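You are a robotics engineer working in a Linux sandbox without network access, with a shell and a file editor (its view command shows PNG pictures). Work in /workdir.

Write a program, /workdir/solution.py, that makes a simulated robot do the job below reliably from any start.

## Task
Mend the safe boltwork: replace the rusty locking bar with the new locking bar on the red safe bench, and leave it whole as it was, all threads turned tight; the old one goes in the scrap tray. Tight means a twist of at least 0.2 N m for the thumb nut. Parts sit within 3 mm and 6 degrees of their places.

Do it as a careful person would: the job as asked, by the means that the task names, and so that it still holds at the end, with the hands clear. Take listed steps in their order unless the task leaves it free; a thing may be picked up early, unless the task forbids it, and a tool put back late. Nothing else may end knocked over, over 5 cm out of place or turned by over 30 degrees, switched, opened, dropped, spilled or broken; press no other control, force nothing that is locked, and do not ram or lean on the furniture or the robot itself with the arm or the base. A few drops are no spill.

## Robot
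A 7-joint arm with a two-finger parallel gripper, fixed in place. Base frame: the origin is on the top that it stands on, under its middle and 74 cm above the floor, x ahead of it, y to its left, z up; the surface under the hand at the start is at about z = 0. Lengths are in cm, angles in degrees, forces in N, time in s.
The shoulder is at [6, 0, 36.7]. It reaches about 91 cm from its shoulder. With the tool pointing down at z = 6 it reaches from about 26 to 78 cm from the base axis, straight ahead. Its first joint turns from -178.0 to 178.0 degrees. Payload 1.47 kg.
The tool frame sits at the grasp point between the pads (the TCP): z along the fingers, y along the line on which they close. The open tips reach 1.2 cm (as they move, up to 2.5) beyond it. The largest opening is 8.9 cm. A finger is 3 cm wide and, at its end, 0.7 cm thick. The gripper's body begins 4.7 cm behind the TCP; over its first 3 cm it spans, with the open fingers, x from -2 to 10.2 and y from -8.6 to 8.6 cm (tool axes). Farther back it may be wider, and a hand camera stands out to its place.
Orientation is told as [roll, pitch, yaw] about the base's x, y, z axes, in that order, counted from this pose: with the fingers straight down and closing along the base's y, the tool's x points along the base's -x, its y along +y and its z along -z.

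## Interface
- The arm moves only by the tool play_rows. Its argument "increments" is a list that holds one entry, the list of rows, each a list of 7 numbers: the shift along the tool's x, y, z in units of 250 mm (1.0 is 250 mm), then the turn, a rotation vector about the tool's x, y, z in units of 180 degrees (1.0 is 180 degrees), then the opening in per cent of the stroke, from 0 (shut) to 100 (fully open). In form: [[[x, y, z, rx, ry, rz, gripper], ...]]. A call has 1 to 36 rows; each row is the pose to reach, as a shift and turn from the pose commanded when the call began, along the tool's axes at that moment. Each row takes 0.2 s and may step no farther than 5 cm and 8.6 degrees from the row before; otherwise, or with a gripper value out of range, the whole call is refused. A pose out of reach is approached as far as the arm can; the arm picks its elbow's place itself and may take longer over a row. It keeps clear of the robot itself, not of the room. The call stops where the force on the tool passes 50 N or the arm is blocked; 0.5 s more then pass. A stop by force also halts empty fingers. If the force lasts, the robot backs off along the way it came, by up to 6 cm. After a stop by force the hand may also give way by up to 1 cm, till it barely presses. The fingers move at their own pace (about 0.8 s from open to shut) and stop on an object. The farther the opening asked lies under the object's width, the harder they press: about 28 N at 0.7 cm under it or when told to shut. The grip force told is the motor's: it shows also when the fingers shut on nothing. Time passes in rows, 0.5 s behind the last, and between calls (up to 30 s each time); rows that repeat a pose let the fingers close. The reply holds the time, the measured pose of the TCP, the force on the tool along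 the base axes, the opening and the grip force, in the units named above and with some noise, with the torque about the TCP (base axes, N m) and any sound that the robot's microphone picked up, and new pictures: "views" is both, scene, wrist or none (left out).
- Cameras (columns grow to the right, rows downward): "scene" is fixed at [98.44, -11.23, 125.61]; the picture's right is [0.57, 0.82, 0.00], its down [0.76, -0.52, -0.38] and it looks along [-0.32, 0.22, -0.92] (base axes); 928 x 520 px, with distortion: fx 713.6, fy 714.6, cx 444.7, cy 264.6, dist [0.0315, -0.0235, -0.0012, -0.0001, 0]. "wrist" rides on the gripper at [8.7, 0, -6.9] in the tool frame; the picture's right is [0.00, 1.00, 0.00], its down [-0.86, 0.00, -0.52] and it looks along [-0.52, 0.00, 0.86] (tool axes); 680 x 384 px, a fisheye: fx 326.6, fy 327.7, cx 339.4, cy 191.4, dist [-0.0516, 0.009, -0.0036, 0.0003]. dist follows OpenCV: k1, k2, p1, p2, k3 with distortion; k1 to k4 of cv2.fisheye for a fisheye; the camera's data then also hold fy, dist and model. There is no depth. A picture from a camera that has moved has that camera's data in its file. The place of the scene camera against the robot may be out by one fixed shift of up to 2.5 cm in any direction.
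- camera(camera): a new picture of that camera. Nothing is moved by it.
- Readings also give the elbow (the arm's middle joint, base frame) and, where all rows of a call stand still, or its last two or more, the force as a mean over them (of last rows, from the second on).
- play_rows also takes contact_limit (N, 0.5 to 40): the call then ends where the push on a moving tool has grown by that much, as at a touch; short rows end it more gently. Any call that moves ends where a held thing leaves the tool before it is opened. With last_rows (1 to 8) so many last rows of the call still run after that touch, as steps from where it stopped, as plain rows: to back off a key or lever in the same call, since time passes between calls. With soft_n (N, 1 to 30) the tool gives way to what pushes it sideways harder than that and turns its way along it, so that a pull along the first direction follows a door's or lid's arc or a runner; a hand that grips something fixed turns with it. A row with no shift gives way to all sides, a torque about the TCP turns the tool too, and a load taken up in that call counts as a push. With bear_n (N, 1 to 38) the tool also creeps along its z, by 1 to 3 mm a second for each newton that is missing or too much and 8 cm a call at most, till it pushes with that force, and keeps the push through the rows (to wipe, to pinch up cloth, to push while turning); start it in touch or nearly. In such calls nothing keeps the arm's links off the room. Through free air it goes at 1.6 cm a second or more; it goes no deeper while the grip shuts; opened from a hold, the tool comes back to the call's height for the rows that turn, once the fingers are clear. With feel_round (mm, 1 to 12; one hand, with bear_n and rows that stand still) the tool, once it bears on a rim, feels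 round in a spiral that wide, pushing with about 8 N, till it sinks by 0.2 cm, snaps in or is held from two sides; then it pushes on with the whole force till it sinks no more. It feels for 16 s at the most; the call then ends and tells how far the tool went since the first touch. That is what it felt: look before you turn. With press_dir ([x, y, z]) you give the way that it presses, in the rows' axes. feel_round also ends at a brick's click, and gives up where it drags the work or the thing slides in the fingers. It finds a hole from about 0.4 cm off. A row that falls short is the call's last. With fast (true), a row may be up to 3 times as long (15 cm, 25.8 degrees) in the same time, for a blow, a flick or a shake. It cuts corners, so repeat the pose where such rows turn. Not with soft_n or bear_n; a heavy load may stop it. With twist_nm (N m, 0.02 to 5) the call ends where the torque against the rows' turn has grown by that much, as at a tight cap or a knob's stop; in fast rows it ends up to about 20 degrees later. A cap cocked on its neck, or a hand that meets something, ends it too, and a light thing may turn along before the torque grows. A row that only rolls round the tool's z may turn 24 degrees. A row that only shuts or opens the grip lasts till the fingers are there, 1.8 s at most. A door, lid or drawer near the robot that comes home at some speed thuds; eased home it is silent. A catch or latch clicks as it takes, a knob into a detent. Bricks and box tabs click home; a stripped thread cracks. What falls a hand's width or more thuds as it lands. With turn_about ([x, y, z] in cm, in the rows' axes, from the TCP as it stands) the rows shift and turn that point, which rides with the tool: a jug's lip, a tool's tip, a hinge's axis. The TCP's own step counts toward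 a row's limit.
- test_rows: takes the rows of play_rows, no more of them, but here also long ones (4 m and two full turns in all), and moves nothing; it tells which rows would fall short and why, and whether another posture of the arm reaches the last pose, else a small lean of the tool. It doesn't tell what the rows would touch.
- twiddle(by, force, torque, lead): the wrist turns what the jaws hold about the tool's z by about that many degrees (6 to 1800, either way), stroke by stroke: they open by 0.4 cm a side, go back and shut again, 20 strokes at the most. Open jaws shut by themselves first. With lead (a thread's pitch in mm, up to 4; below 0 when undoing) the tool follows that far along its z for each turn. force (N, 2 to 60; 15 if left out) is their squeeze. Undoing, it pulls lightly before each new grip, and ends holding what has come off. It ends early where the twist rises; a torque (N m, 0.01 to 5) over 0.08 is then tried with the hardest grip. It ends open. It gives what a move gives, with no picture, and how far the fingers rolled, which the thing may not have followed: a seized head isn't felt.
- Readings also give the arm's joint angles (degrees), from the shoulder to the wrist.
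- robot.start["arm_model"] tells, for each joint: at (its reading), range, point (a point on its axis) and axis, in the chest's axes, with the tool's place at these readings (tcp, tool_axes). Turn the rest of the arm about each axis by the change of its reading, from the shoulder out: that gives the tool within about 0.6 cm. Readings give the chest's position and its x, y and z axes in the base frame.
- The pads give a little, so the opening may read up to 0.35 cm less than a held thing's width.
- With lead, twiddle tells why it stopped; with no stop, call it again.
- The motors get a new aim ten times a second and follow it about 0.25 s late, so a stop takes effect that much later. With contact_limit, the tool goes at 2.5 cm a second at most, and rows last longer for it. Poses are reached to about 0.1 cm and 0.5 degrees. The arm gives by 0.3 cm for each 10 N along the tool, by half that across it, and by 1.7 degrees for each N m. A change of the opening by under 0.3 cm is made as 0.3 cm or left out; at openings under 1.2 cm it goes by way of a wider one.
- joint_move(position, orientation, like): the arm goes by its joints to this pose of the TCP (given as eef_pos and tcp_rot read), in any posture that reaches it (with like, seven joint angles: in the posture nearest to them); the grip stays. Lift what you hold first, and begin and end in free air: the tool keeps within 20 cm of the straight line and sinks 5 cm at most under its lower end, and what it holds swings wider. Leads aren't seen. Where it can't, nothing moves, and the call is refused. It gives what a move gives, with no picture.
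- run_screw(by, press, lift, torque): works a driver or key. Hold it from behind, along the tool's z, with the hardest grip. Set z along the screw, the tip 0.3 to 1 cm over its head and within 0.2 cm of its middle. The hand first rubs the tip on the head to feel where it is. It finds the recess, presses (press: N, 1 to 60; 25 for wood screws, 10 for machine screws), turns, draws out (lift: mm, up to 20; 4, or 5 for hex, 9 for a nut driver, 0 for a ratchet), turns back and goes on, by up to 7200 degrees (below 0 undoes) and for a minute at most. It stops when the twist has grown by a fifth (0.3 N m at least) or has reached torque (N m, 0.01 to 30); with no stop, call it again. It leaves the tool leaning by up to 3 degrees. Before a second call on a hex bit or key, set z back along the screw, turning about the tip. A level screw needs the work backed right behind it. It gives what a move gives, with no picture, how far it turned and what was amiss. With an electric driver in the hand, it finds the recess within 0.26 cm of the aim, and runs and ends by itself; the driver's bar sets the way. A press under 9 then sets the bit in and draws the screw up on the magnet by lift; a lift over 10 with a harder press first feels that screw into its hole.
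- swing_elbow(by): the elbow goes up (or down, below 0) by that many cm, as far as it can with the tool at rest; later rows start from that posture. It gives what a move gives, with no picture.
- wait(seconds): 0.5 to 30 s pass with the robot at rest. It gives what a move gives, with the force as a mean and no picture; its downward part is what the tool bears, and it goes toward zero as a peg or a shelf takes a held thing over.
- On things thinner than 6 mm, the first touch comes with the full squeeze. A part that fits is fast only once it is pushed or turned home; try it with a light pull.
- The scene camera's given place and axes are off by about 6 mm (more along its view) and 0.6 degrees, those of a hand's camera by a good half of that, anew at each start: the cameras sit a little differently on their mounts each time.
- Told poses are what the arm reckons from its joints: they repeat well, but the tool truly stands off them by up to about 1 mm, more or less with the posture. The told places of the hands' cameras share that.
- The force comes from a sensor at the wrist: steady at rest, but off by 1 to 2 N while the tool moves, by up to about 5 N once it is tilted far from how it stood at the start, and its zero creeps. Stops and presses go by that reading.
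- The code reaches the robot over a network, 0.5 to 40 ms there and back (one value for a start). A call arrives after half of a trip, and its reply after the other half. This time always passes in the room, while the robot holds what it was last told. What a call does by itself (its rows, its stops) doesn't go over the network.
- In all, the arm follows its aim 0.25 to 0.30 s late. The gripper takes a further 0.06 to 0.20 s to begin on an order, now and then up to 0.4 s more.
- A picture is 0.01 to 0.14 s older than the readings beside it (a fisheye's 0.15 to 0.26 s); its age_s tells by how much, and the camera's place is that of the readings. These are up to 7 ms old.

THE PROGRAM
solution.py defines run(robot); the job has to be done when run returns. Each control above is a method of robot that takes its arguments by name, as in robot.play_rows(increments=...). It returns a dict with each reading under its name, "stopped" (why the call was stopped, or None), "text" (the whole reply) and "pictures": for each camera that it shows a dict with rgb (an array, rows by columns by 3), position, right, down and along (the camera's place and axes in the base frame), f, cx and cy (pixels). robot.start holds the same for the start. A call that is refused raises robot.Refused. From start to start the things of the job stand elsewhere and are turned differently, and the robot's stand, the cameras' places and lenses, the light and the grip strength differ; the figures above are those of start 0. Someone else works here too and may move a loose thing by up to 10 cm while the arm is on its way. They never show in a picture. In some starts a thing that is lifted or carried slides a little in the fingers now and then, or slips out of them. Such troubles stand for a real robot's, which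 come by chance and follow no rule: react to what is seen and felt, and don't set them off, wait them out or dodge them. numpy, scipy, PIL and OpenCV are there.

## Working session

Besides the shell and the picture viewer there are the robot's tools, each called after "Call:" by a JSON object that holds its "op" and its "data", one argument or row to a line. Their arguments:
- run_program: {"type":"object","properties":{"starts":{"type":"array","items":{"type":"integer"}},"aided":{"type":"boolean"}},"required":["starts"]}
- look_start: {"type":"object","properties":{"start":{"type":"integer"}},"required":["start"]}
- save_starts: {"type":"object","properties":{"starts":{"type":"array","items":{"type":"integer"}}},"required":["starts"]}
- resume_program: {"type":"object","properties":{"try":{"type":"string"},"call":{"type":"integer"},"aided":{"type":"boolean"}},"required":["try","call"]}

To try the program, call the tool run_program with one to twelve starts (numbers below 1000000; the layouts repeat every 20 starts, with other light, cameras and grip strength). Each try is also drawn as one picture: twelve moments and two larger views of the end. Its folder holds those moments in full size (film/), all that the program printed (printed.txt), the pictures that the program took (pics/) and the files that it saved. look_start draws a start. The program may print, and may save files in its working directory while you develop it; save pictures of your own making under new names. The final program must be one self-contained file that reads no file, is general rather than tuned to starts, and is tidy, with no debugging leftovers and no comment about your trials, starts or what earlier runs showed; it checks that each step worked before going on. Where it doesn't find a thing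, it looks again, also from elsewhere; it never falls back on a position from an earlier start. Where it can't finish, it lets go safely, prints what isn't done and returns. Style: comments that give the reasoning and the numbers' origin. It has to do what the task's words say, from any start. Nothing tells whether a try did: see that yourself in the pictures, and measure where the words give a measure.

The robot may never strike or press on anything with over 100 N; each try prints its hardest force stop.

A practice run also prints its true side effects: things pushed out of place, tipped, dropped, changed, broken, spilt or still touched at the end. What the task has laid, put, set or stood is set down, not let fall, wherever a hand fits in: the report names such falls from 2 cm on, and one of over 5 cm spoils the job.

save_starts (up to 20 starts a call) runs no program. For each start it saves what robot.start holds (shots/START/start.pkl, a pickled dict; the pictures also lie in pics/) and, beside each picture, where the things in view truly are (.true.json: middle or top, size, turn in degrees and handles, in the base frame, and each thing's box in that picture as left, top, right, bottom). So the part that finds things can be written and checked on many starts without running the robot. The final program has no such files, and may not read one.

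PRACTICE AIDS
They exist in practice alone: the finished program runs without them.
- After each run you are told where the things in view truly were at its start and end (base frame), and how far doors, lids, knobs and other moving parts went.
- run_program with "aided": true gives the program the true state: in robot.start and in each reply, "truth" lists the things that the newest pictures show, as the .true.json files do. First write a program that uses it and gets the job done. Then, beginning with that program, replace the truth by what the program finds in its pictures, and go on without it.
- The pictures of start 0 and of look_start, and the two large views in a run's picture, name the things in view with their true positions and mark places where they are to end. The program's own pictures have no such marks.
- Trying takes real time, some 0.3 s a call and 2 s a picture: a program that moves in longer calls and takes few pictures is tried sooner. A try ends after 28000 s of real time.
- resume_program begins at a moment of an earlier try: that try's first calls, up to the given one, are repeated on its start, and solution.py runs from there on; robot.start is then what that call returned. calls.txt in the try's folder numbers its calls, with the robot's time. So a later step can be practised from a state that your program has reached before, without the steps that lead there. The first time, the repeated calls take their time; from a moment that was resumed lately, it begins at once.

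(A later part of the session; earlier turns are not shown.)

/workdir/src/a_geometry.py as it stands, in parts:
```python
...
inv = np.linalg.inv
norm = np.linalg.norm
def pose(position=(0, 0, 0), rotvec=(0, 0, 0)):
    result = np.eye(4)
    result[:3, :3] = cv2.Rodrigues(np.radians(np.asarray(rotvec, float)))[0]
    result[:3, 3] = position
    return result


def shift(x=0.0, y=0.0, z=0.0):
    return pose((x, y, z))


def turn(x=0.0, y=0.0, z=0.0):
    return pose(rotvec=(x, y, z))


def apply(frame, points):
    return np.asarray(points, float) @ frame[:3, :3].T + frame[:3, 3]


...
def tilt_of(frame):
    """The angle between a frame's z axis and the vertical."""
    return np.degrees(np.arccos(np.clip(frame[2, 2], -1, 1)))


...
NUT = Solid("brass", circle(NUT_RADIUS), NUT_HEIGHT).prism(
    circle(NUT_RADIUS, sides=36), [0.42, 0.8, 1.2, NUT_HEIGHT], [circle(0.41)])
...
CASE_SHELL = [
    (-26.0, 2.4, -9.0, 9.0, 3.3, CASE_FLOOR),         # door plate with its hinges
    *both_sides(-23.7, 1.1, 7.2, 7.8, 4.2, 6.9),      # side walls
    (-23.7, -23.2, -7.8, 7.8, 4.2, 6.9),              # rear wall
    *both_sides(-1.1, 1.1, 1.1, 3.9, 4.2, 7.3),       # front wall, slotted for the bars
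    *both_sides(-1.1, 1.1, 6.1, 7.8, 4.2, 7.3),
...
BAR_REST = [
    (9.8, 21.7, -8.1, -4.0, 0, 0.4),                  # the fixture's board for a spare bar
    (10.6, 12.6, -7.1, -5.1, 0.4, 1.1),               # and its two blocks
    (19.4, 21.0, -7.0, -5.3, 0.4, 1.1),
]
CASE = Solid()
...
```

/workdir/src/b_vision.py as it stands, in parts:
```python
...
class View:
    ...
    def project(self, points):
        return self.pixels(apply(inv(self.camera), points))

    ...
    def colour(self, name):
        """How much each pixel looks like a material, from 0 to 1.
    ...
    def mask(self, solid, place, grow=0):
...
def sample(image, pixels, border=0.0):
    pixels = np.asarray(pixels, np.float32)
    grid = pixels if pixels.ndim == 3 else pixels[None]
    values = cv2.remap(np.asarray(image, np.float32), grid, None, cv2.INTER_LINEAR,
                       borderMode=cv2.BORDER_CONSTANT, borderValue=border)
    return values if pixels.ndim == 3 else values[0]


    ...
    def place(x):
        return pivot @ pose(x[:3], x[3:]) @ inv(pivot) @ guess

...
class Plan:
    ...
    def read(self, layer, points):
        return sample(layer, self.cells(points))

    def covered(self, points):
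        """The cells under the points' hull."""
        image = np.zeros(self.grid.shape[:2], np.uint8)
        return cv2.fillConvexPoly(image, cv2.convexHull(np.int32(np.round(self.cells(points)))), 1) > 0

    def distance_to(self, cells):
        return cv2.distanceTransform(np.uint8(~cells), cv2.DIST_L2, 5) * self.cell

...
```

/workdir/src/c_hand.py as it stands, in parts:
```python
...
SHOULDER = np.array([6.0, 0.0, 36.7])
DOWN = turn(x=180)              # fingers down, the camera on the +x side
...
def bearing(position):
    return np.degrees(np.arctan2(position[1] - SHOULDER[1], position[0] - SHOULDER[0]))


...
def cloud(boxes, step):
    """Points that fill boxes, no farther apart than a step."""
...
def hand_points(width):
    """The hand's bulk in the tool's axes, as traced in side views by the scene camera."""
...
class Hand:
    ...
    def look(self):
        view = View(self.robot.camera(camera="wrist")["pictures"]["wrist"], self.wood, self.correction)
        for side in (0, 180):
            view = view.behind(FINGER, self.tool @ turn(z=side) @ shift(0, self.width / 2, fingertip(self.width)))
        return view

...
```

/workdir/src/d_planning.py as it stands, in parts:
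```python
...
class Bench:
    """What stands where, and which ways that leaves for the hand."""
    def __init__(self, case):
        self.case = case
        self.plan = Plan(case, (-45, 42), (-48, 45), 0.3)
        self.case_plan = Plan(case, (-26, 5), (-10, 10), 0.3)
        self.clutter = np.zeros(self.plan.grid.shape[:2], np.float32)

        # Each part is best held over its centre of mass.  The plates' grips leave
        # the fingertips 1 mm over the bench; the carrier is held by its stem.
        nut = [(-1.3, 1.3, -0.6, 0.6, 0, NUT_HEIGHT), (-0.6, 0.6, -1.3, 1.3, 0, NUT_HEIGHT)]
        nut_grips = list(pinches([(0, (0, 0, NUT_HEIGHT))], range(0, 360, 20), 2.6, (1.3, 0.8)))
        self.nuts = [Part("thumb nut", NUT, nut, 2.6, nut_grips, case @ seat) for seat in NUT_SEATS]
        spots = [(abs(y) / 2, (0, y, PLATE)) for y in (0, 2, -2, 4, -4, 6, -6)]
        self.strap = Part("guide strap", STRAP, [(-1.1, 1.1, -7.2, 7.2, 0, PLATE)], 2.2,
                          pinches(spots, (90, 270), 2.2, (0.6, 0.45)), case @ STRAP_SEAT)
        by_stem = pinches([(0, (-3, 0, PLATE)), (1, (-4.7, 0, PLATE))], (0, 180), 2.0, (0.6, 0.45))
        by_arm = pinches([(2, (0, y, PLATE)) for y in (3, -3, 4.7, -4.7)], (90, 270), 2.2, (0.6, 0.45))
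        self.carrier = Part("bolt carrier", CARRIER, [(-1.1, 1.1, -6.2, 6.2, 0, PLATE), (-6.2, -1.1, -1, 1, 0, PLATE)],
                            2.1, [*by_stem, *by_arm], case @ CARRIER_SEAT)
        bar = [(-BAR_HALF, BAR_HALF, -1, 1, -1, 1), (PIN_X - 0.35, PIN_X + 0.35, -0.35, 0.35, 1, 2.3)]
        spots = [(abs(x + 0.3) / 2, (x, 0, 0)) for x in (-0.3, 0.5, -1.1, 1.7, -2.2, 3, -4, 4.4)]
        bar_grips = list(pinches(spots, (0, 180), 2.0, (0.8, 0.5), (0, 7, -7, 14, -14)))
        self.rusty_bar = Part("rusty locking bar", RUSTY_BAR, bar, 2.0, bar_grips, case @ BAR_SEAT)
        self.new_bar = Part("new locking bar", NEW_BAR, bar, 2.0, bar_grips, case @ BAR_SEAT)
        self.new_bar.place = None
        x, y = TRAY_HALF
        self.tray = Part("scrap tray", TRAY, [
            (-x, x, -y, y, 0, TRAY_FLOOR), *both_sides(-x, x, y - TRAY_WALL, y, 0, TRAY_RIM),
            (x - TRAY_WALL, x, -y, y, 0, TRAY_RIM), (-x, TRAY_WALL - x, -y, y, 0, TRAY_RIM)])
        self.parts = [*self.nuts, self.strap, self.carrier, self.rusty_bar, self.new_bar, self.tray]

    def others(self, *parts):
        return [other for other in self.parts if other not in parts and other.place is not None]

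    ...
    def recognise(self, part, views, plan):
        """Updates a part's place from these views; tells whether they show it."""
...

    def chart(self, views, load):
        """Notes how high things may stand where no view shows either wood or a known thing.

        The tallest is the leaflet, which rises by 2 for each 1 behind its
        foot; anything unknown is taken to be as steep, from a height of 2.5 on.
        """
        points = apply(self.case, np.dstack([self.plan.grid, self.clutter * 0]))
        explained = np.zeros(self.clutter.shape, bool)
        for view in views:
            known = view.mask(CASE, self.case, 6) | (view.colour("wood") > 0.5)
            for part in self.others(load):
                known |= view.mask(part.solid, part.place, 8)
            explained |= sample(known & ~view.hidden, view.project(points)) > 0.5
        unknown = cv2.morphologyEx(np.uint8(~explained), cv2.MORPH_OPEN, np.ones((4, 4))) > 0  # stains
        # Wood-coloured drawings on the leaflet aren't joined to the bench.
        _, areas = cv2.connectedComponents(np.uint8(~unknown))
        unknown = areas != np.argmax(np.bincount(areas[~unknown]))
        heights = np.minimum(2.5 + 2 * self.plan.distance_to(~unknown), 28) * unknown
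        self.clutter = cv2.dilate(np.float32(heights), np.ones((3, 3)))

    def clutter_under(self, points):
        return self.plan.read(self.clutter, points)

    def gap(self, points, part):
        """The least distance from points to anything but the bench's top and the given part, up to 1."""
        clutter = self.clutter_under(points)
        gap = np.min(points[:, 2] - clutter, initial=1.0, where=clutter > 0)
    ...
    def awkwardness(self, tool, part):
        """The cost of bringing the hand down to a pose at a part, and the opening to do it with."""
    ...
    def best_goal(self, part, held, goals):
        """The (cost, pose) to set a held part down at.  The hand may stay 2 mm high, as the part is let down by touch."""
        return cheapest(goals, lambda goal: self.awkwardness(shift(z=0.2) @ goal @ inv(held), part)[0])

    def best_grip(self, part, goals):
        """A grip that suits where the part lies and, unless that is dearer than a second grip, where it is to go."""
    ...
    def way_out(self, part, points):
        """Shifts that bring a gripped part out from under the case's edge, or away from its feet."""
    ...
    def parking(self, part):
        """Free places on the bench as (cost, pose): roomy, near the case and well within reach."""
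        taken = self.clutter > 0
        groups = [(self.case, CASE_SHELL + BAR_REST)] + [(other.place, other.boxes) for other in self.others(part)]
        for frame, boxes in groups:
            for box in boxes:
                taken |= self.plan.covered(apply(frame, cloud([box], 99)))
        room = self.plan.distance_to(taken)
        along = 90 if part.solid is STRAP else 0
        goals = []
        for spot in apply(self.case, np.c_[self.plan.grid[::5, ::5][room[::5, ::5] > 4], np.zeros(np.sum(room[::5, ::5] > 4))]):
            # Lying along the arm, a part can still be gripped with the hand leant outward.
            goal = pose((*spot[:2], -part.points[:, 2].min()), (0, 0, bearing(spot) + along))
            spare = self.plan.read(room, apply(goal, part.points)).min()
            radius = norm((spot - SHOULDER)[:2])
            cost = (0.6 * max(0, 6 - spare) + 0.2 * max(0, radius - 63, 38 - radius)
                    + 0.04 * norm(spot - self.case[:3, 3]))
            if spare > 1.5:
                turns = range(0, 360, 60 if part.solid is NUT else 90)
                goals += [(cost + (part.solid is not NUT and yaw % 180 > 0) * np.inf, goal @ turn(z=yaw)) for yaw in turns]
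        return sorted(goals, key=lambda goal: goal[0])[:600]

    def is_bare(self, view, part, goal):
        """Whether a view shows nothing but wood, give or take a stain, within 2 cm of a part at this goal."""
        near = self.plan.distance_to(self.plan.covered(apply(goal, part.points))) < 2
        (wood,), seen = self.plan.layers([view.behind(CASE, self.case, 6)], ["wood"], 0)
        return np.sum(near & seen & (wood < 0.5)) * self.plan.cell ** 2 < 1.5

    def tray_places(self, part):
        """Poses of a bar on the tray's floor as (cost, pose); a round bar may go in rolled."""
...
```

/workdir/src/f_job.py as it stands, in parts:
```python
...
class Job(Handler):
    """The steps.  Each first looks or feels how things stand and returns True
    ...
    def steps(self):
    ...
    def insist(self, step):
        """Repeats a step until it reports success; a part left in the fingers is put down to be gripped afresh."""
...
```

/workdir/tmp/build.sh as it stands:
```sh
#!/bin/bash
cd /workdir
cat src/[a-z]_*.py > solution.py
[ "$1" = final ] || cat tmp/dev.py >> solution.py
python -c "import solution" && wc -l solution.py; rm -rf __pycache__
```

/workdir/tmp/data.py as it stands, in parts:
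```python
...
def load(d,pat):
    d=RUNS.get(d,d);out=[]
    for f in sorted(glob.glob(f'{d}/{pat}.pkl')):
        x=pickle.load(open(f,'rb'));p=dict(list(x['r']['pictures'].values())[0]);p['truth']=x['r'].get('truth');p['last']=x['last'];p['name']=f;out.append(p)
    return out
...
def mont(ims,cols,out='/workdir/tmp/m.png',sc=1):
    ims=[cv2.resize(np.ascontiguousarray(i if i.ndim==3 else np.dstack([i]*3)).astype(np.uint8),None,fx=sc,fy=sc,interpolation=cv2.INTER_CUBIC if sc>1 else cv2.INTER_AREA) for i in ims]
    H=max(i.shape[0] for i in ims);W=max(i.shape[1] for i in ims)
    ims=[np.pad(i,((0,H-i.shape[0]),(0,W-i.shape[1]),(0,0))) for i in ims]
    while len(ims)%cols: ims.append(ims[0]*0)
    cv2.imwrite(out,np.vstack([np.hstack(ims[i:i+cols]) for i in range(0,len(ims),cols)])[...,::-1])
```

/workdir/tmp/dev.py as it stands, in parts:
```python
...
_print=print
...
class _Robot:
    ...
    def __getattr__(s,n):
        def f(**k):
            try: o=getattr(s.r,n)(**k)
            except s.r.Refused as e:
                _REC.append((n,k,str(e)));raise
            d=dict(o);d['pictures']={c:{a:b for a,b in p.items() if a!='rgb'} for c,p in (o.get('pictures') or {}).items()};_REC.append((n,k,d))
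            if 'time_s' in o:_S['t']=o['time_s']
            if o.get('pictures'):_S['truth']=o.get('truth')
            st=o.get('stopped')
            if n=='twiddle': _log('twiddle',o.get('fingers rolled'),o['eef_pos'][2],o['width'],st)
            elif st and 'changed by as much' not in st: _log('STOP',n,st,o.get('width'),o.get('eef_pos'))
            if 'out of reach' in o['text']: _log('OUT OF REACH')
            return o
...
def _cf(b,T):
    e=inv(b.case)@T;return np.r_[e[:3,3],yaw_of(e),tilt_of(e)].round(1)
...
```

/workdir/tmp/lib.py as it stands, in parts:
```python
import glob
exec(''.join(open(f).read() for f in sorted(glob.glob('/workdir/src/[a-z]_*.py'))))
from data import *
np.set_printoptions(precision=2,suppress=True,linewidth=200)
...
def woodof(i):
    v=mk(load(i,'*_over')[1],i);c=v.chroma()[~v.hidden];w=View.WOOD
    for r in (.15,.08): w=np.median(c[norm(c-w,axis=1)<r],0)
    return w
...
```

Call:
{"op": "run_program", "data": {
  "starts": [22],
  "aided": true
}}

```text
start 22: the program ran to its end; ended at 429 s after 135 calls; force stops 0; side effects: none; picture: runs/007_start22/film.png
truly, at the start (base frame, cm): locking bar middle [53.2, -35.0, 6.9], turned 0.0 degrees; locking bar middle [52.4, -44.9, 1.7], turned 168.0 degrees; locking bar middle [53.2, -25.0, 6.9], turned 0.0 degrees; bolt carrier middle [46.2, -30.0, 7.6], turned 0.0 degrees; guide strap middle [56.4, -30.0, 7.6], turned 0.0 degrees; thumb nut middle [56.4, -32.5, 8.8], turned 0.0 degrees; thumb nut middle [56.4, -27.5, 8.8], turned 0.0 degrees; rusty locking bar middle [53.2, -30.0, 6.9], turned 0.0 degrees; scrap tray top [67.8, -21.7, 0.4], turned 122.0 degrees; leaflet middle [64.9, 2.5, 13.3], turned 8.0 degrees; scrap tray middle [67.8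, -21.7, 1.2], turned 122.0 degrees
truly, at the end (base frame, cm): locking bar middle [53.2, -35.0, 6.9], turned 0.0 degrees; locking bar middle [52.4, -44.9, 1.7], turned 168.0 degrees; locking bar middle [53.2, -25.0, 6.9], turned 0.0 degrees; bolt carrier middle [46.2, -30.0, 7.6], turned 0.0 degrees; guide strap middle [56.4, -30.0, 7.6], turned 0.0 degrees; thumb nut middle [42.7, -48.7, 0.8], turned -30.0 degrees; thumb nut middle [56.4, -27.5, 8.8], turned 0.0 degrees; rusty locking bar middle [53.2, -30.0, 6.9], turned 0.0 degrees; scrap tray top [67.8, -21.7, 0.4], turned 122.0 degrees; motor block middle [65.0, -55.0, 1.1], turned -14.0 degrees
[52] Trying again: the thumb nut can't be set down from this grip.
[60] Trying again: the thumb nut can't be set down from this grip.
[68] Trying again: the thumb nut can't be set down from this grip.
[76] Trying again: the thumb nut can't be set down from this grip.
[84] Trying again: the thumb nut can't be set down from this grip.
[92] Trying again: the thumb nut can't be set down from this grip.
[100] Trying again: the thumb nut can't be set down from this grip.
[108] Trying again: the thumb nut can't be set down from this grip.
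[116] Trying again: the thumb nut can't be set down from this grip.
[124] Trying again: the thumb nut can't be set down from this grip.
[124] Stopped because the thumb nut can't be set down from this grip. Not done: taking thumb nut 1 off; taking thumb nut 2 off; taking the guide strap off; taking the bolt carrier off; laying the rusty bar in the scrap tray; fitting the new bar; refitting the bolt carrier; refitting the guide strap; tightening thumb nut 1; tightening thumb nut 2; checking that the rusty bar is still in the tray.
```

```bash
cd /workdir
cat > tmp/replay.py <<'E'
import glob,sys
exec(''.join(open(f).read() for f in sorted(glob.glob('/workdir/src/[a-z]_*.py')))+open('/workdir/tmp/dev.py').read())
_src=open('/workdir/tmp/lib.py').read();exec(_src[_src.index('from data'):])
class End(BaseException): pass
def rundir(d): return glob.glob(f'/workdir/runs/{d}')[0]
def record(d): return pickle.load(open(rundir(d)+'/rec.pkl','rb'))
def withpics(d,i,o):
    o=dict(o);o['pictures']={c:dict(p,rgb=cv2.imread(f'{rundir(d)}/pics/{i:03d}_{c}.png')[...,::-1].copy()) for c,p in o['pictures'].items()};return o
class Fake:
    class Refused(Exception): pass
    def __init__(s,d,stop): s.d=d;s.start,s.rec=record(d);s.i=0;s.stop=stop
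    def __getattr__(s,n):
        def f(**k):
            if s.i>=min(s.stop,len(s.rec)): raise End
            m,_,o=s.rec[s.i];s.i+=1
            if m!=n: _print('DIVERGED at',s.i,m,n);raise End
            if isinstance(o,str): raise s.Refused(o)
            return withpics(s.d,s.i,o)
        return f
def replay(d,stop=1e9,echo=False):
    _S['echo']=echo;_REC.clear();job=Job(_Robot(Fake(d,stop)))
    try:
        for n,s in job.steps(): job.insist(s)
    except End: pass
    _S['echo']=True
    return job
def viewat(d,i,job):
    "view of call i (1-based) with the hand put at the reading before it"
    rec=record(d)[1];h=job.hand
    h.reading=[o for n,k,o in rec[:i] if 'eef_pos' in o][-1]
    class R:
        def camera(s,**k): return withpics(d,i,rec[i-1][2])
    r=h.robot;h.robot=R();v=h.look();h.robot=r;return v
P=_print
E
head -30 runs/007_start22/log.txt | cut -c1-200; ls runs/007_start22/pics | head -8; head -5 runs/007_start22/calls.txt
```

```text
[24 37]  survey new locking bar True [0.79, 0.74, 0.49, 0.5, 0.53, 0.52] [ -4.1 -14.9   1.  168.9   0. ] err [-0.2  -0.11 -0.05] yaw 1 truetilt 0 0.6
[24 37]  survey scrap tray True [0.92, 0.67, 0.6] [ 11.4   8.3   0.  123.    0. ]  0.3
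[28 44]  see thumb nut True [0.75] [-0.  -2.4  7.9  0.2  0. ] err [-0.15  0.01 -0.12] yaw 0 truetilt 0 0.0
[32 113] twiddle -731.0 11.04 3.84 None
[35 177] twiddle -710.0 11.27 3.72 None
[38 242] twiddle -720.0 11.65 3.72 None
[41 260] twiddle -180.0 12.12 2.4 it has come off its thread and is still held
[43 262]  held thumb nut slid 0.08 [0.06 0.01 2.8 ] tilt 0.63 err [-0.11  0.02  0.09] yaw -23 truetilt 0 0.7
[52 278]  survey new locking bar True [0.75, 0.71] [ -4.  -14.9   1.  168.6   0. ] err [-0.15 -0.11 -0.05] yaw 0 truetilt 0 0.2
[52 278]  survey scrap tray True [0.93] [ 11.5   8.2   0.  122.9   0. ]  0.0
[52 278] ## Trying again: the thumb nut can't be set down from this grip.
[60 290]  survey new locking bar True [0.76, 0.72] [ -4.  -15.    1.  168.8   0. ] err [-0.12 -0.18 -0.05] yaw 1 truetilt 0 0.2
[60 290]  survey scrap tray True [0.93] [ 11.5   8.1   0.  123.    0. ]  0.1
[60 290] ## Trying again: the thumb nut can't be set down from this grip.
[68 301]  survey new locking bar True [0.78, 0.74] [ -4.  -14.9   1.  168.6   0. ] err [-0.12 -0.1  -0.05] yaw 0 truetilt 0 0.2
[68 301]  survey scrap tray True [0.92] [ 11.5   8.2   0.  123.    0. ]  0.0
[68 301] ## Trying again: the thumb nut can't be set down from this grip.
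[76 313]  survey new locking bar True [0.75, 0.72] [ -4.  -14.9   0.9 168.2   2.7] err [-0.12 -0.09 -0.21] yaw 0 truetilt 0 0.1
[76 313]  survey scrap tray True [0.93] [ 11.5   8.2   0.  123.1   0. ]  0.0
[76 313] ## Trying again: the thumb nut can't be set down from this grip.
[84 324]  survey new locking bar True [0.74, 0.73] [ -4.  -14.9   0.9 168.7   2.8] err [-0.13 -0.09 -0.16] yaw 1 truetilt 0 0.1
[84 324]  survey scrap tray True [0.92] [ 11.5   8.2   0.  123.1   0. ]  0.0
[84 324] ## Trying again: the thumb nut can't be set down from this grip.
[92 336]  survey new locking bar True [0.74, 0.69] [ -3.9 -14.9   1.  168.5   2.7] err [-0.06 -0.13 -0.13] yaw 0 truetilt 0 0.2
[92 336]  survey scrap tray True [0.93] [ 11.6   8.2   0.  123.    0. ]  0.0
[92 336] ## Trying again: the thumb nut can't be set down from this grip.
[100 347]  survey new locking bar True [0.74, 0.7] [ -3.9 -15.    0.9 169.3   3.4] err [-0.09 -0.21 -0.15] yaw 1 truetilt 0 0.2
[100 347]  survey scrap tray True [0.93] [ 11.6   8.2   0.  123.1   0. ]  0.1
[100 347] ## Trying again: the thumb nut can't be set down from this grip.
[108 358]  survey new locking bar True [0.73, 0.7] [ -3.8 -15.    0.7 169.3   4.4] err [-0.03 -0.22 -0.35] yaw 1 truetilt 0 0.2
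000_scene.json
000_scene.png
000_wrist.json
000_wrist.png
002_scene.json
002_scene.png
004_wrist.json
004_wrist.png
1 2.2 s play_rows
2 2.2 s camera
3 6.8 s joint_move
4 6.8 s camera
5 10.5 s play_rows
```

```bash
cd /workdir/tmp && cat > t9.py <<'E'
from replay import *
job=replay('007*',44);b=job.bench
g=b.parking(b.nuts[0]);P(len(g),g[:1])
v=viewat('007*',24,job)
mont([b.clutter*9,v.rgb,v.colour('wood')*255],3)
E
python t9.py
```

```text
[ WARN:0@3.054] global loadsave.cpp:275 findDecoder imread_('/workdir/runs/007_start22/pics/006_wrist.png'): can't open/read file: check file path/integrity
Traceback (most recent call last):
  File "/workdir/tmp/t9.py", line 2, in <module>
    job=replay('007*',44);b=job.bench
  File "/workdir/tmp/replay.py", line 23, in replay
    for n,s in job.steps(): job.insist(s)
                            ~~~~~~~~~~^^^
  File "<string>", line 1234, in insist
  File "<string>", line 1072, in get_bearings
  File "<string>", line 1045, in look_at
  File "<string>", line 712, in look
  File "<string>", line 1443, in f
  File "/workdir/tmp/replay.py", line 18, in f
    return withpics(s.d,s.i,o)
  File "/workdir/tmp/replay.py", line 8, in withpics
    o=dict(o);o['pictures']={c:dict(p,rgb=cv2.imread(f'{rundir(d)}/pics/{i:03d}_{c}.png')[...,::-1].copy()) for c,p in o['pictures'].items()};return o
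                                          ~~~~~~~~~~~~~~~~~~~~~~~~~~~~~~~~~~~~~~~~~~~~~~~^^^^^^^^^^
TypeError: 'NoneType' object is not subscriptable
```

View /workdir/tmp/m.png

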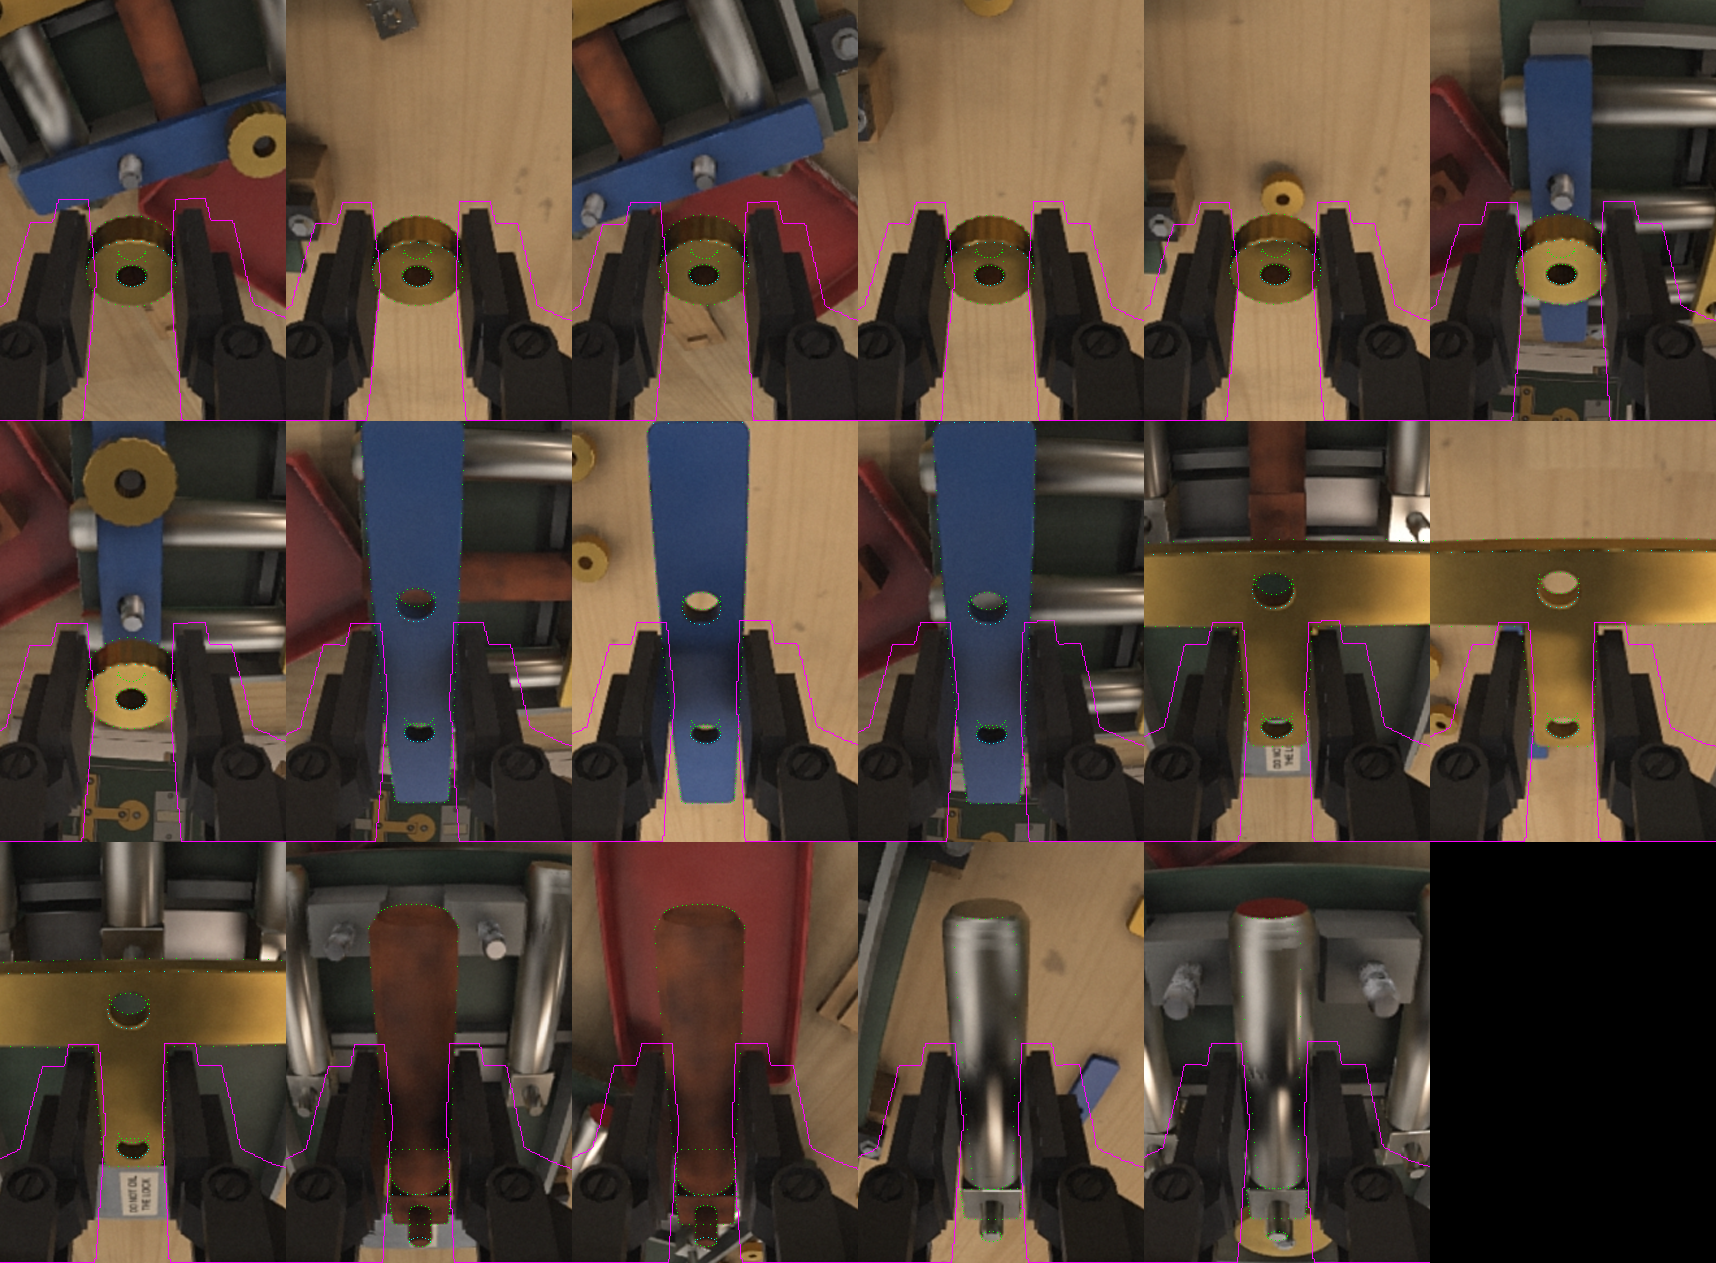

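```bash
cd /workdir && wc -l src/*; ls runs/007_start22/pics/*.png | wc -l; python - <<'E'
p='/workdir/tmp/dev.py';s=open(p).read()
s=s.replace("{c:{a:b for a,b in p.items() if a!='rgb'} for c,p","{c:dict(p,rgb=cv2.imencode('.png',np.asarray(p['rgb'],np.uint8))[1]) for c,p")
open(p,'w').write(s)
p='/workdir/tmp/replay.py';s=open(p).read()
s=s.replace("cv2.imread(f'{rundir(d)}/pics/{i:03d}_{c}.png')[...,::-1].copy()","cv2.imdecode(p['rgb'],1)")
open(p,'w').write(s)
E
cd tmp; cat > t9.py <<'E'
from replay import *
ims=[]
for i in sorted(RUNS):
    b=Bench(CAL[i][0]);w=woodof(i);vs=[mk(p,i,w) for p in load(i,'*_over')]
    for p in (b.new_bar,b.tray): b.recognise(p,vs,b.plan)
    b.chart(vs,None)
    ims.append(b.clutter*8+30*(b.clutter>0))
    g=b.parking(b.nuts[0]);P(i,len(g),g[0][0],_cf(b,g[0][1]),b.awkwardness(g[0][1]@shift(z=3)@DOWN,b.nuts[0]))
mont(ims,6,sc=.8)
E
python t9.py
```

```text
  246 src/a_geometry.py
  312 src/b_vision.py
  180 src/c_hand.py
  271 src/d_planning.py
  188 src/e_handling.py
  229 src/f_job.py
 1426 total
60Traceback (most recent call last):
  File "/workdir/tmp/t9.py", line 8, in <module>
    g=b.parking(b.nuts[0]);P(i,len(g),g[0][0],_cf(b,g[0][1]),b.awkwardness(g[0][1]@shift(z=3)@DOWN,b.nuts[0]))
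                                              ^^^
NameError: name '_cf' is not defined
```

```bash
cd /workdir/tmp; echo "__all__=[k for k in globals() if not k.startswith('__')]" >> replay.py; python t9.py | grep -v survey
```

```text
0 600 nan [-21.  -34.5   0.  -62.8   0. ] (np.float64(inf), None)
1 600 nan [-43.5 -34.5   0.  -77.9   0. ] (np.float64(inf), None)
2 600 nan [-43.5 -34.5   0.  -83.7   0. ] (np.float64(inf), None)
3 600 nan [-43.5 -34.5   0.  -81.4   0. ] (np.float64(inf), None)
4 600 nan [-22.5 -34.5  -0.  -59.4   0. ] (np.float64(inf), None)
5 600 nan [-24.  -34.5   0.  -30.7   0. ] (inf, None)
6 600 nan [-43.5 -34.5   0.  -81.5   0. ] (np.float64(inf), None)
7 600 nan [-43.5 -34.5   0.  -88.3   0. ] (np.float64(inf), None)
8 600 nan [-22.5 -34.5   0.  -34.3   0. ] (np.float64(0.0), 4.0)
9 600 nan [-21.  -34.5   0.  -26.1   0. ] (inf, None)
10 600 nan [-21.  -34.5   0.  -60.4   0. ] (np.float64(inf), None)
12 600 nan [-43.5 -34.5   0.  -74.9   0. ] (np.float64(inf), None)
15 600 nan [-22.5 -34.5   0.  -57.8   0. ] (np.float64(inf), None)
16 600 nan [-22.5 -34.5   0.  -63.5   0. ] (np.float64(inf), None)
17 600 nan [-43.5 -34.5   0.  -85.2   0. ] (np.float64(inf), None)
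18 600 nan [-24.  -34.5   0.  -67.7   0. ] (inf, None)
```

View /workdir/tmp/m.png

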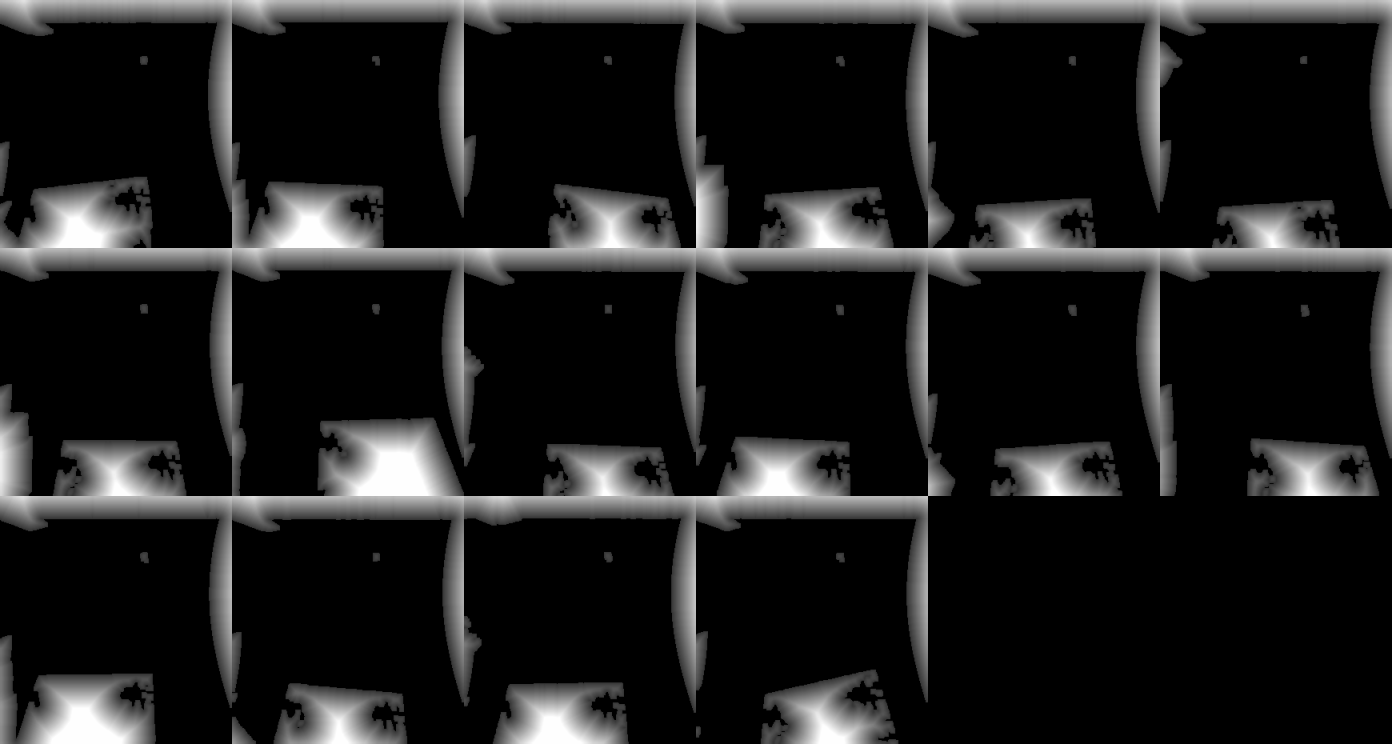

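```bash
cd /workdir && python - <<'E'
p='/workdir/src/d_planning.py';s=open(p).read()
a=s.index('    def chart(');b=s.index('    def clutter_under')
s=s[:a]+'''    def chart(self, views, load):
        """Notes how high things may stand where no view shows either wood or a known thing.

        A small patch is taken for a small thing.  A large one may be the
        leaflet, which stands beside the case and rises by 2 for each 1 outward.
        """
        plan = self.plan
        points = apply(self.case, np.dstack([plan.grid, np.zeros(self.clutter.shape)]))
        self.seen, explained = np.zeros((2,) + self.clutter.shape, bool)
        for view in views:
            known = view.mask(CASE, self.case, 6) | (view.colour("wood") > 0.5)
            for part in self.others(load):
                known |= view.mask(part.solid, part.place, 8)
            pixels = view.project(points)
            self.seen |= sample(~view.hidden, pixels) > 0.5
            explained |= sample(known & ~view.hidden, pixels) > 0.5
        # Stains up to 1.2 cm wide are dropped; gaps up to 2.7 cm, as at wood-coloured drawings, are closed.
        unknown = cv2.morphologyEx(np.uint8(self.seen & ~explained), cv2.MORPH_OPEN, np.ones((5, 5)))
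        unknown = cv2.morphologyEx(unknown, cv2.MORPH_CLOSE, np.ones((9, 9)))
        patches = cv2.connectedComponents(unknown)[1]
        large = np.bincount(patches.ravel())[patches] * plan.cell ** 2 > 60
        outward = np.cumsum(unknown * large, 0) * plan.cell
        outward = np.abs(outward - outward[np.argmin(np.abs(plan.ys))])
        self.clutter = cv2.dilate(np.float32(np.minimum(2.5 + 2 * outward, 28) * unknown), np.ones((3, 3)))

'''+s[b:]
a=s.index('        taken = self.clutter > 0');b=s.index('    def is_bare')
s=s[:a]+'''        taken = (self.clutter > 0) | ~self.seen
        groups = [(self.case, CASE_SHELL + BAR_REST)] + [(other.place, other.boxes) for other in self.others(part)]
        for frame, boxes in groups:
            for box in boxes:
                taken |= self.plan.covered(apply(frame, cloud([box], 50)))
        room = self.plan.distance_to(taken)
        goals = []
        for x, y in self.plan.grid[::5, ::5][room[::5, ::5] > 3]:
            spot = apply(self.case, (x, y, 0))
            # Lying along the arm, a part can be gripped with the hand leant outward as well.
            goal = pose((*spot[:2], -part.points[:, 2].min()), (0, 0, bearing(spot) + 90 * (part is self.strap)))
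            spare = self.plan.read(room, apply(goal, part.points)).min()
            radius = norm((spot - SHOULDER)[:2])
            cost = 0.6 * max(0, 6 - spare) + 0.2 * max(0, radius - 63, 38 - radius) + 0.04 * np.hypot(x, y)
            if spare > 1.5:
                goals += [(cost, goal @ turn(z=yaw)) for yaw in range(0, 360, 60 if part.solid is NUT else 180)]
        return sorted(goals, key=lambda goal: goal[0])[:600]

'''+s[b:]
s=s.replace('''np.float32)

        # Each part''','''np.float32)
        self.seen = np.zeros(self.clutter.shape, bool)

        # Each part''')
open(p,'w').write(s)
E
cd tmp; cat > t9.py <<'E'
from replay import *
import time
ims=[]
for i in sorted(RUNS):
    b=Bench(CAL[i][0]);w=woodof(i);vs=[mk(p,i,w) for p in load(i,'*_over')]
    for p in (b.new_bar,b.tray): b.recognise(p,vs,b.plan)
    b.chart(vs,None);b.recognise(b.new_bar,[mk(p,i,w) for p in load(i,'*_bar')],b.plan)
    im=np.dstack([b.clutter*7+30*(b.clutter>0)]*3);t0=time.time();out=[]
    for p in b.parts[:4]:
        g=b.best_grip(p,());c,goal=b.best_goal(p,inv(g),b.parking(p));p.place=goal;out.append(round(float(c),1))
    p=b.rusty_bar;G=b.tray_places(p);g=b.best_grip(p,G);c,goal=b.best_goal(p,inv(g),G)
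    d=lambda g:(round(g[0,3],1),Rotation.from_matrix((g@DOWN)[:3,:3]).as_euler('ZXY',degrees=True).round())
    P(i,out,'rusty',*d(g),round(c,1),(inv(b.tray.place)@goal)[:3,3],round(tilt_of(goal)),end=' ');p.place=goal
    p=b.new_bar;G=[(0,p.seat@shift(x=.3))];g=b.best_grip(p,G);a=b.awkwardness(p.place@g,p)
    P('new',*d(g),round(a[0],1),a[1],round(b.best_goal(p,inv(g),G)[0],1),b.way_out(p,np.vstack([apply(p.place@g,hand_points(2.0)),apply(p.place,p.points)]))[1:],round(time.time()-t0,1))
    for p in b.parts: im[b.plan.covered(apply(p.place,p.points))]+=(90,60,0)
    im[b.plan.covered(apply(b.case,CASE.points))]+=(0,50,50)
    ims.append(im)
mont(ims,6,sc=.8)
E
python t9.py
```

```text
0 [1.1, 1.3, 1.4, 2.4] rusty -0.3 [-0. -0.  0.] 0.3 [-0.   0.   1.4] 0 new -0.3 [-0.  7.  0.] 0.2 3.4 0.1 [array([-0.39, -1.45,  0.5 ])] 2.5
1 [0.8, 1.1, 1.4, 1.6] rusty -0.3 [-0. -0.  0.] 0.3 [0.  0.  1.4] 0 new -1.1 [ -0.  -0. -20.] 0.0 3.4 0.1 [] 1.7
2 [1.0, 1.3, 1.5, 2.6] rusty -0.3 [-0. -0.  0.] 0.3 [0.  0.  1.4] 0 new -0.6 [180.  -0.  10.] 0.2 3.4 0.5 [] 3.3
3 [0.8, 0.8, 1.0, 1.5] rusty -0.3 [-0. -0.  0.] 0.2 [0.  0.  1.4] 0 new -0.3 [-0. -0.  0.] 0.1 3.4 0.1 [] 1.3
4 [0.8, 0.8, 1.0, 1.5] rusty -0.3 [-0. -0.  0.] 0.2 [ 0.  -0.   1.4] 0 new -0.3 [-0. -0.  0.] 0.3 3.4 0.1 [] 1.6
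5 [0.8, 0.8, 1.1, 1.3] rusty -0.3 [-0. -0.  0.] 0.3 [0.  0.  1.4] 0 new -0.3 [-0. -0.  0.] 0.3 3.4 0.1 [] 2.0
6 [0.8, 0.9, 1.1, 1.4] rusty -0.3 [-0. -0.  0.] 0.4 [0.  0.  1.4] 0 new 4.7 [180.   7. -10.] 0.8 3.4 inf [] 3.2
7 [0.8, 0.8, 1.1, 1.5] rusty -0.3 [-0. -0.  0.] 0.3 [0.  0.  1.4] 0 new -0.6 [ -0.  -0. -10.] 1.8 3.4 0.1 [] 3.2
8 [0.8, 0.8, 0.9, 1.3] rusty -0.3 [-0. -0.  0.] 0.2 [0.  0.  1.4] 0 new -0.3 [-0. -0.  0.] 0.1 3.4 0.1 [] 1.5
9 [0.8, 0.8, 1.1, 3.1] rusty -0.3 [-0. -0.  0.] 0.2 [-0.   0.   1.4] 0 new 0.0 [ 0. -0. 10.] 0.4 3.4 0.5 [array([1.3 , 0.75, 0.5 ])] 1.3
10 [0.8, 0.8, 1.0, 1.4] rusty -0.3 [-0. -0.  0.] 0.4 [ 0.  -0.   1.4] 0 new 0.8 [180.  -0. -10.] 0.1 3.4 inf [] 3.5
12 [0.8, 0.9, 1.2, 1.4] rusty -0.3 [-0. -0.  0.] 0.4 [0.  0.  1.4] 0 new -1.5 [ -0.  -0. -30.] 0.0 3.4 0.0 [] 1.6
15 [0.8, 1.1, 1.4, 1.9] rusty -0.3 [-0. -0.  0.] 0.3 [0.  0.  1.4] 0 new -0.3 [-0.  7.  0.] 2.0 2.7 0.1 [] 2.2
16 [0.8, 1.1, 1.4, 1.8] rusty -0.3 [-0. -0.  0.] 0.3 [0.  0.  1.4] 0 new -0.3 [ 0. 14. 20.] 0.4 3.4 0.1 [] 2.2
17 [0.8, 0.8, 1.0, 1.6] rusty -0.3 [-0. -0.  0.] 0.2 [0.  0.  1.4] 0 new -0.3 [ -0. -14.   0.] 0.2 3.4 0.0 [] 2.3
18 [0.9, 1.1, 1.4, 1.9] rusty -0.7 [ -0.  -0. -20.] 1.2 [-1.2  0.   1.4] 0 new -0.3 [180.  -0.   0.] 0.1 3.4 0.5 [array([-1.45, -0.39,  0.5 ])] 13.2
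```

View /workdir/tmp/m.png

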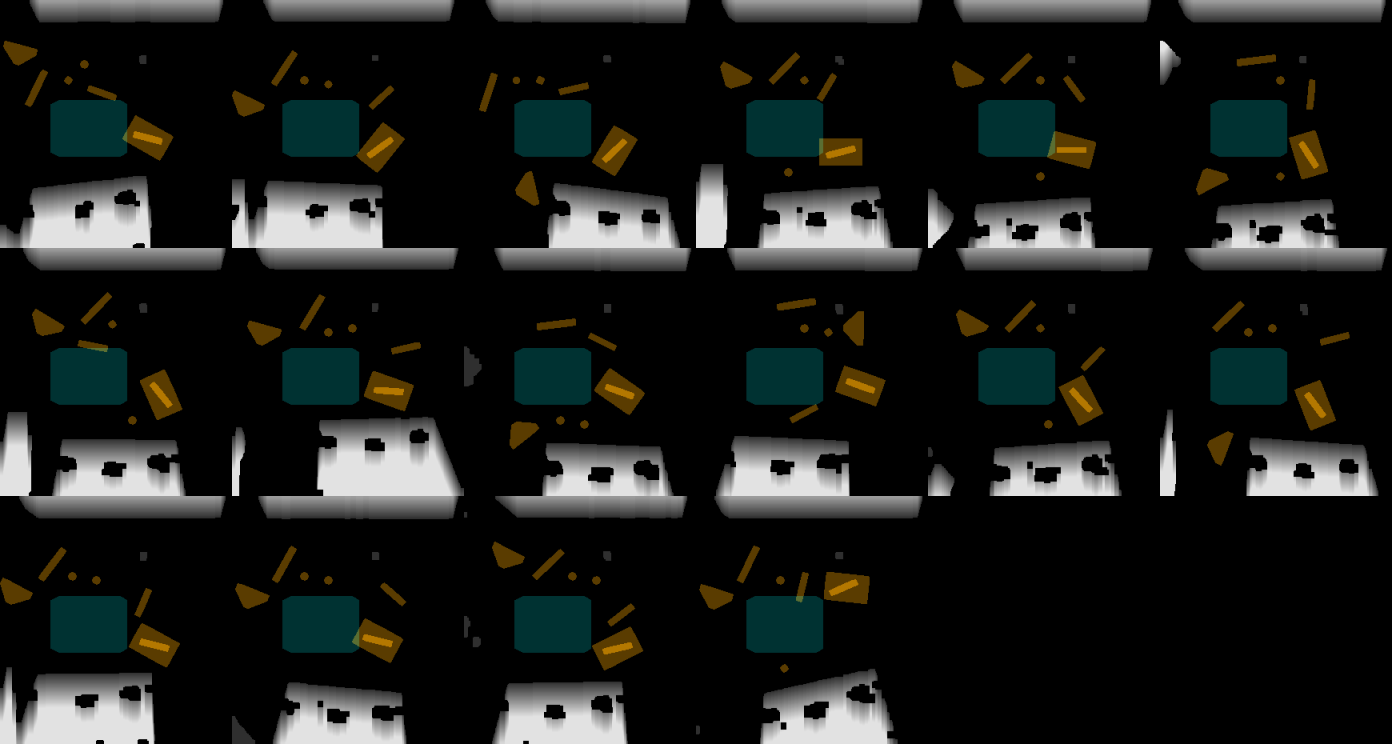

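```bash
cd /workdir && python - <<'E'
p='/workdir/src/d_planning.py';s=open(p).read()
a=s.index('        # Stains up to');b=s.index('    def clutter_under')
s=s[:a]+'''        unknown = cv2.morphologyEx(np.uint8(self.seen & ~explained), cv2.MORPH_OPEN, np.ones((5, 5)))  # not stains
        patches = cv2.connectedComponents(unknown)[1]
        large = unknown * (np.bincount(patches.ravel())[patches] * plan.cell ** 2 > 60)

        def outward_sum(cells):
            total = np.cumsum(cells, 0, dtype=np.float32) * plan.cell
            return np.abs(total - total[np.argmin(np.abs(plan.ys))])

        behind = outward_sum(outward_sum(large) > 0)
        self.clutter = cv2.dilate(np.minimum(2.5 + 2 * behind, 28) * (unknown + behind > 0), np.ones((3, 3)))

'''+s[b:]
s=s.replace("[(abs(x + 0.3) / 2, (x, 0, 0))","[((x + 0.3) ** 2 / 4, (x, 0, 0))").replace("(0.8, 0.5), (0, 7, -7, 14, -14)","(0.8, 0.6, 0.4), (0, 6, -6, 12, -12, 18, -18)")
open(p,'w').write(s)
E
cd tmp; python t9.py | cut -d' ' -f1,12- ; cd ..; tmp/build.sh
```

```text
0 0.3 [-0.   0.   1.4] 0 new -0.3 [-0.  6.  0.] 0.2 3.4 0.1 [array([-0.39, -1.45,  0.5 ])] 3.8
1 0.3 [0.  0.  1.4] 0 new -1.3 [ -0.  -0. -20.] 0.3 3.4 0.1 [] 2.5
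2 0.3 [0.  0.  1.4] 0 new -0.3 [180.   6.   0.] 0.1 3.4 0.5 [] 4.8
3 0.2 [0.  0.  1.4] 0 new -0.3 [-0. -0.  0.] 0.1 3.4 0.1 [] 1.6
4 0.2 [ 0.  -0.   1.4] 0 new -0.3 [-0. -0.  0.] 0.3 3.4 0.1 [] 2.0
5 0.3 [0.  0.  1.4] 0 new -0.3 [-0. -0.  0.] 0.3 3.4 0.1 [] 2.7
6 0.4 [0.  0.  1.4] 0 new 1.7 [180.  12.   0.] 1.9 2.7 inf [] 5.4
7 0.3 [0.  0.  1.4] 0 new -1.0 [ -0.   6. -20.] 0.1 3.4 0.1 [] 4.9
8 0.2 [0.  0.  1.4] 0 new -0.3 [-0. -0.  0.] 0.1 3.4 0.1 [] 1.9
9 0.2 [-0.   0.   1.4] 0 new 0.0 [ 0. -0. 10.] 0.4 3.4 0.5 [array([1.3 , 0.75, 0.5 ])] 1.6
10 0.4 [ 0.  -0.   1.4] 0 new 0.9 [180.  -0. -10.] 0.4 3.4 inf [] 5.2
12 0.4 [0.  0.  1.4] 0 new -1.5 [ -0.  -0. -30.] 0.0 3.4 0.0 [] 2.3
15 0.3 [0.  0.  1.4] 0 new -0.3 [-0. -0.  0.] 2.2 2.7 0.1 [] 3.0
16 0.3 [0.  0.  1.4] 0 new -0.1 [ 0. 12. 20.] 0.4 3.4 0.1 [] 3.0
17 0.2 [0.  0.  1.4] 0 new -0.3 [ -0. -12.   0.] 0.1 3.4 0.0 [] 3.0
18 -30.] 0.1 [0.  0.  1.4] 0 new -0.3 [180.  -0.   0.] 0.1 3.4 0.5 [array([-1.45, -0.39,  0.5 ])] 20.6
1487 solution.py
```

Call:
{"op": "run_program", "data": {
  "starts": [22],
  "aided": true
}}

```text
start 22: the program ran to its end; ended at 1341 s after 350 calls; force stops 0; side effects: none; picture: runs/008_start22/film.png
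truly, at the start (base frame, cm): locking bar middle [53.2, -35.0, 6.9], turned 0.0 degrees; locking bar middle [52.4, -44.9, 1.7], turned 168.0 degrees; locking bar middle [53.2, -25.0, 6.9], turned 0.0 degrees; bolt carrier middle [46.2, -30.0, 7.6], turned 0.0 degrees; guide strap middle [56.4, -30.0, 7.6], turned 0.0 degrees; thumb nut middle [56.4, -32.5, 8.8], turned 0.0 degrees; thumb nut middle [56.4, -27.5, 8.8], turned 0.0 degrees; rusty locking bar middle [53.2, -30.0, 6.9], turned 0.0 degrees; scrap tray top [67.8, -21.7, 0.4], turned 122.0 degrees; leaflet middle [64.9, 2.5, 13.3], turned 8.0 degrees; scrap tray middle [67.8, -21.7, 1.2], turned 122.0 degrees
truly, at the end (base frame, cm): locking bar middle [53.2, -35.0, 6.9], turned 0.0 degrees; locking bar middle [53.2, -30.1, 6.9], turned 0.0 degrees; locking bar middle [53.2, -25.0, 6.9], turned 0.0 degrees; bolt carrier middle [46.3, -30.0, 7.6], turned 0.0 degrees; guide strap middle [56.4, -30.1, 7.6], turned 0.0 degrees; thumb nut middle [56.4, -32.5, 8.8], turned -14.0 degrees; thumb nut middle [56.4, -27.5, 8.8], turned -22.0 degrees; rusty locking bar middle [67.8, -21.8, 2.1], turned -43.0 degrees; scrap tray top [67.8, -21.7, 0.4], turned 122.0 degrees; scrap tray middle [67.8, -21.7, 1.2], turned 122.0 degrees; leaflet middle [64.9, 2.5, 13.3], turned 8.0 degrees; motor block middle [65.0, -55.0, 1.1], turned -14.0 degrees
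[197] Trying again: the hand was stopped short of its aim.
[349] The boltwork is mended.
```

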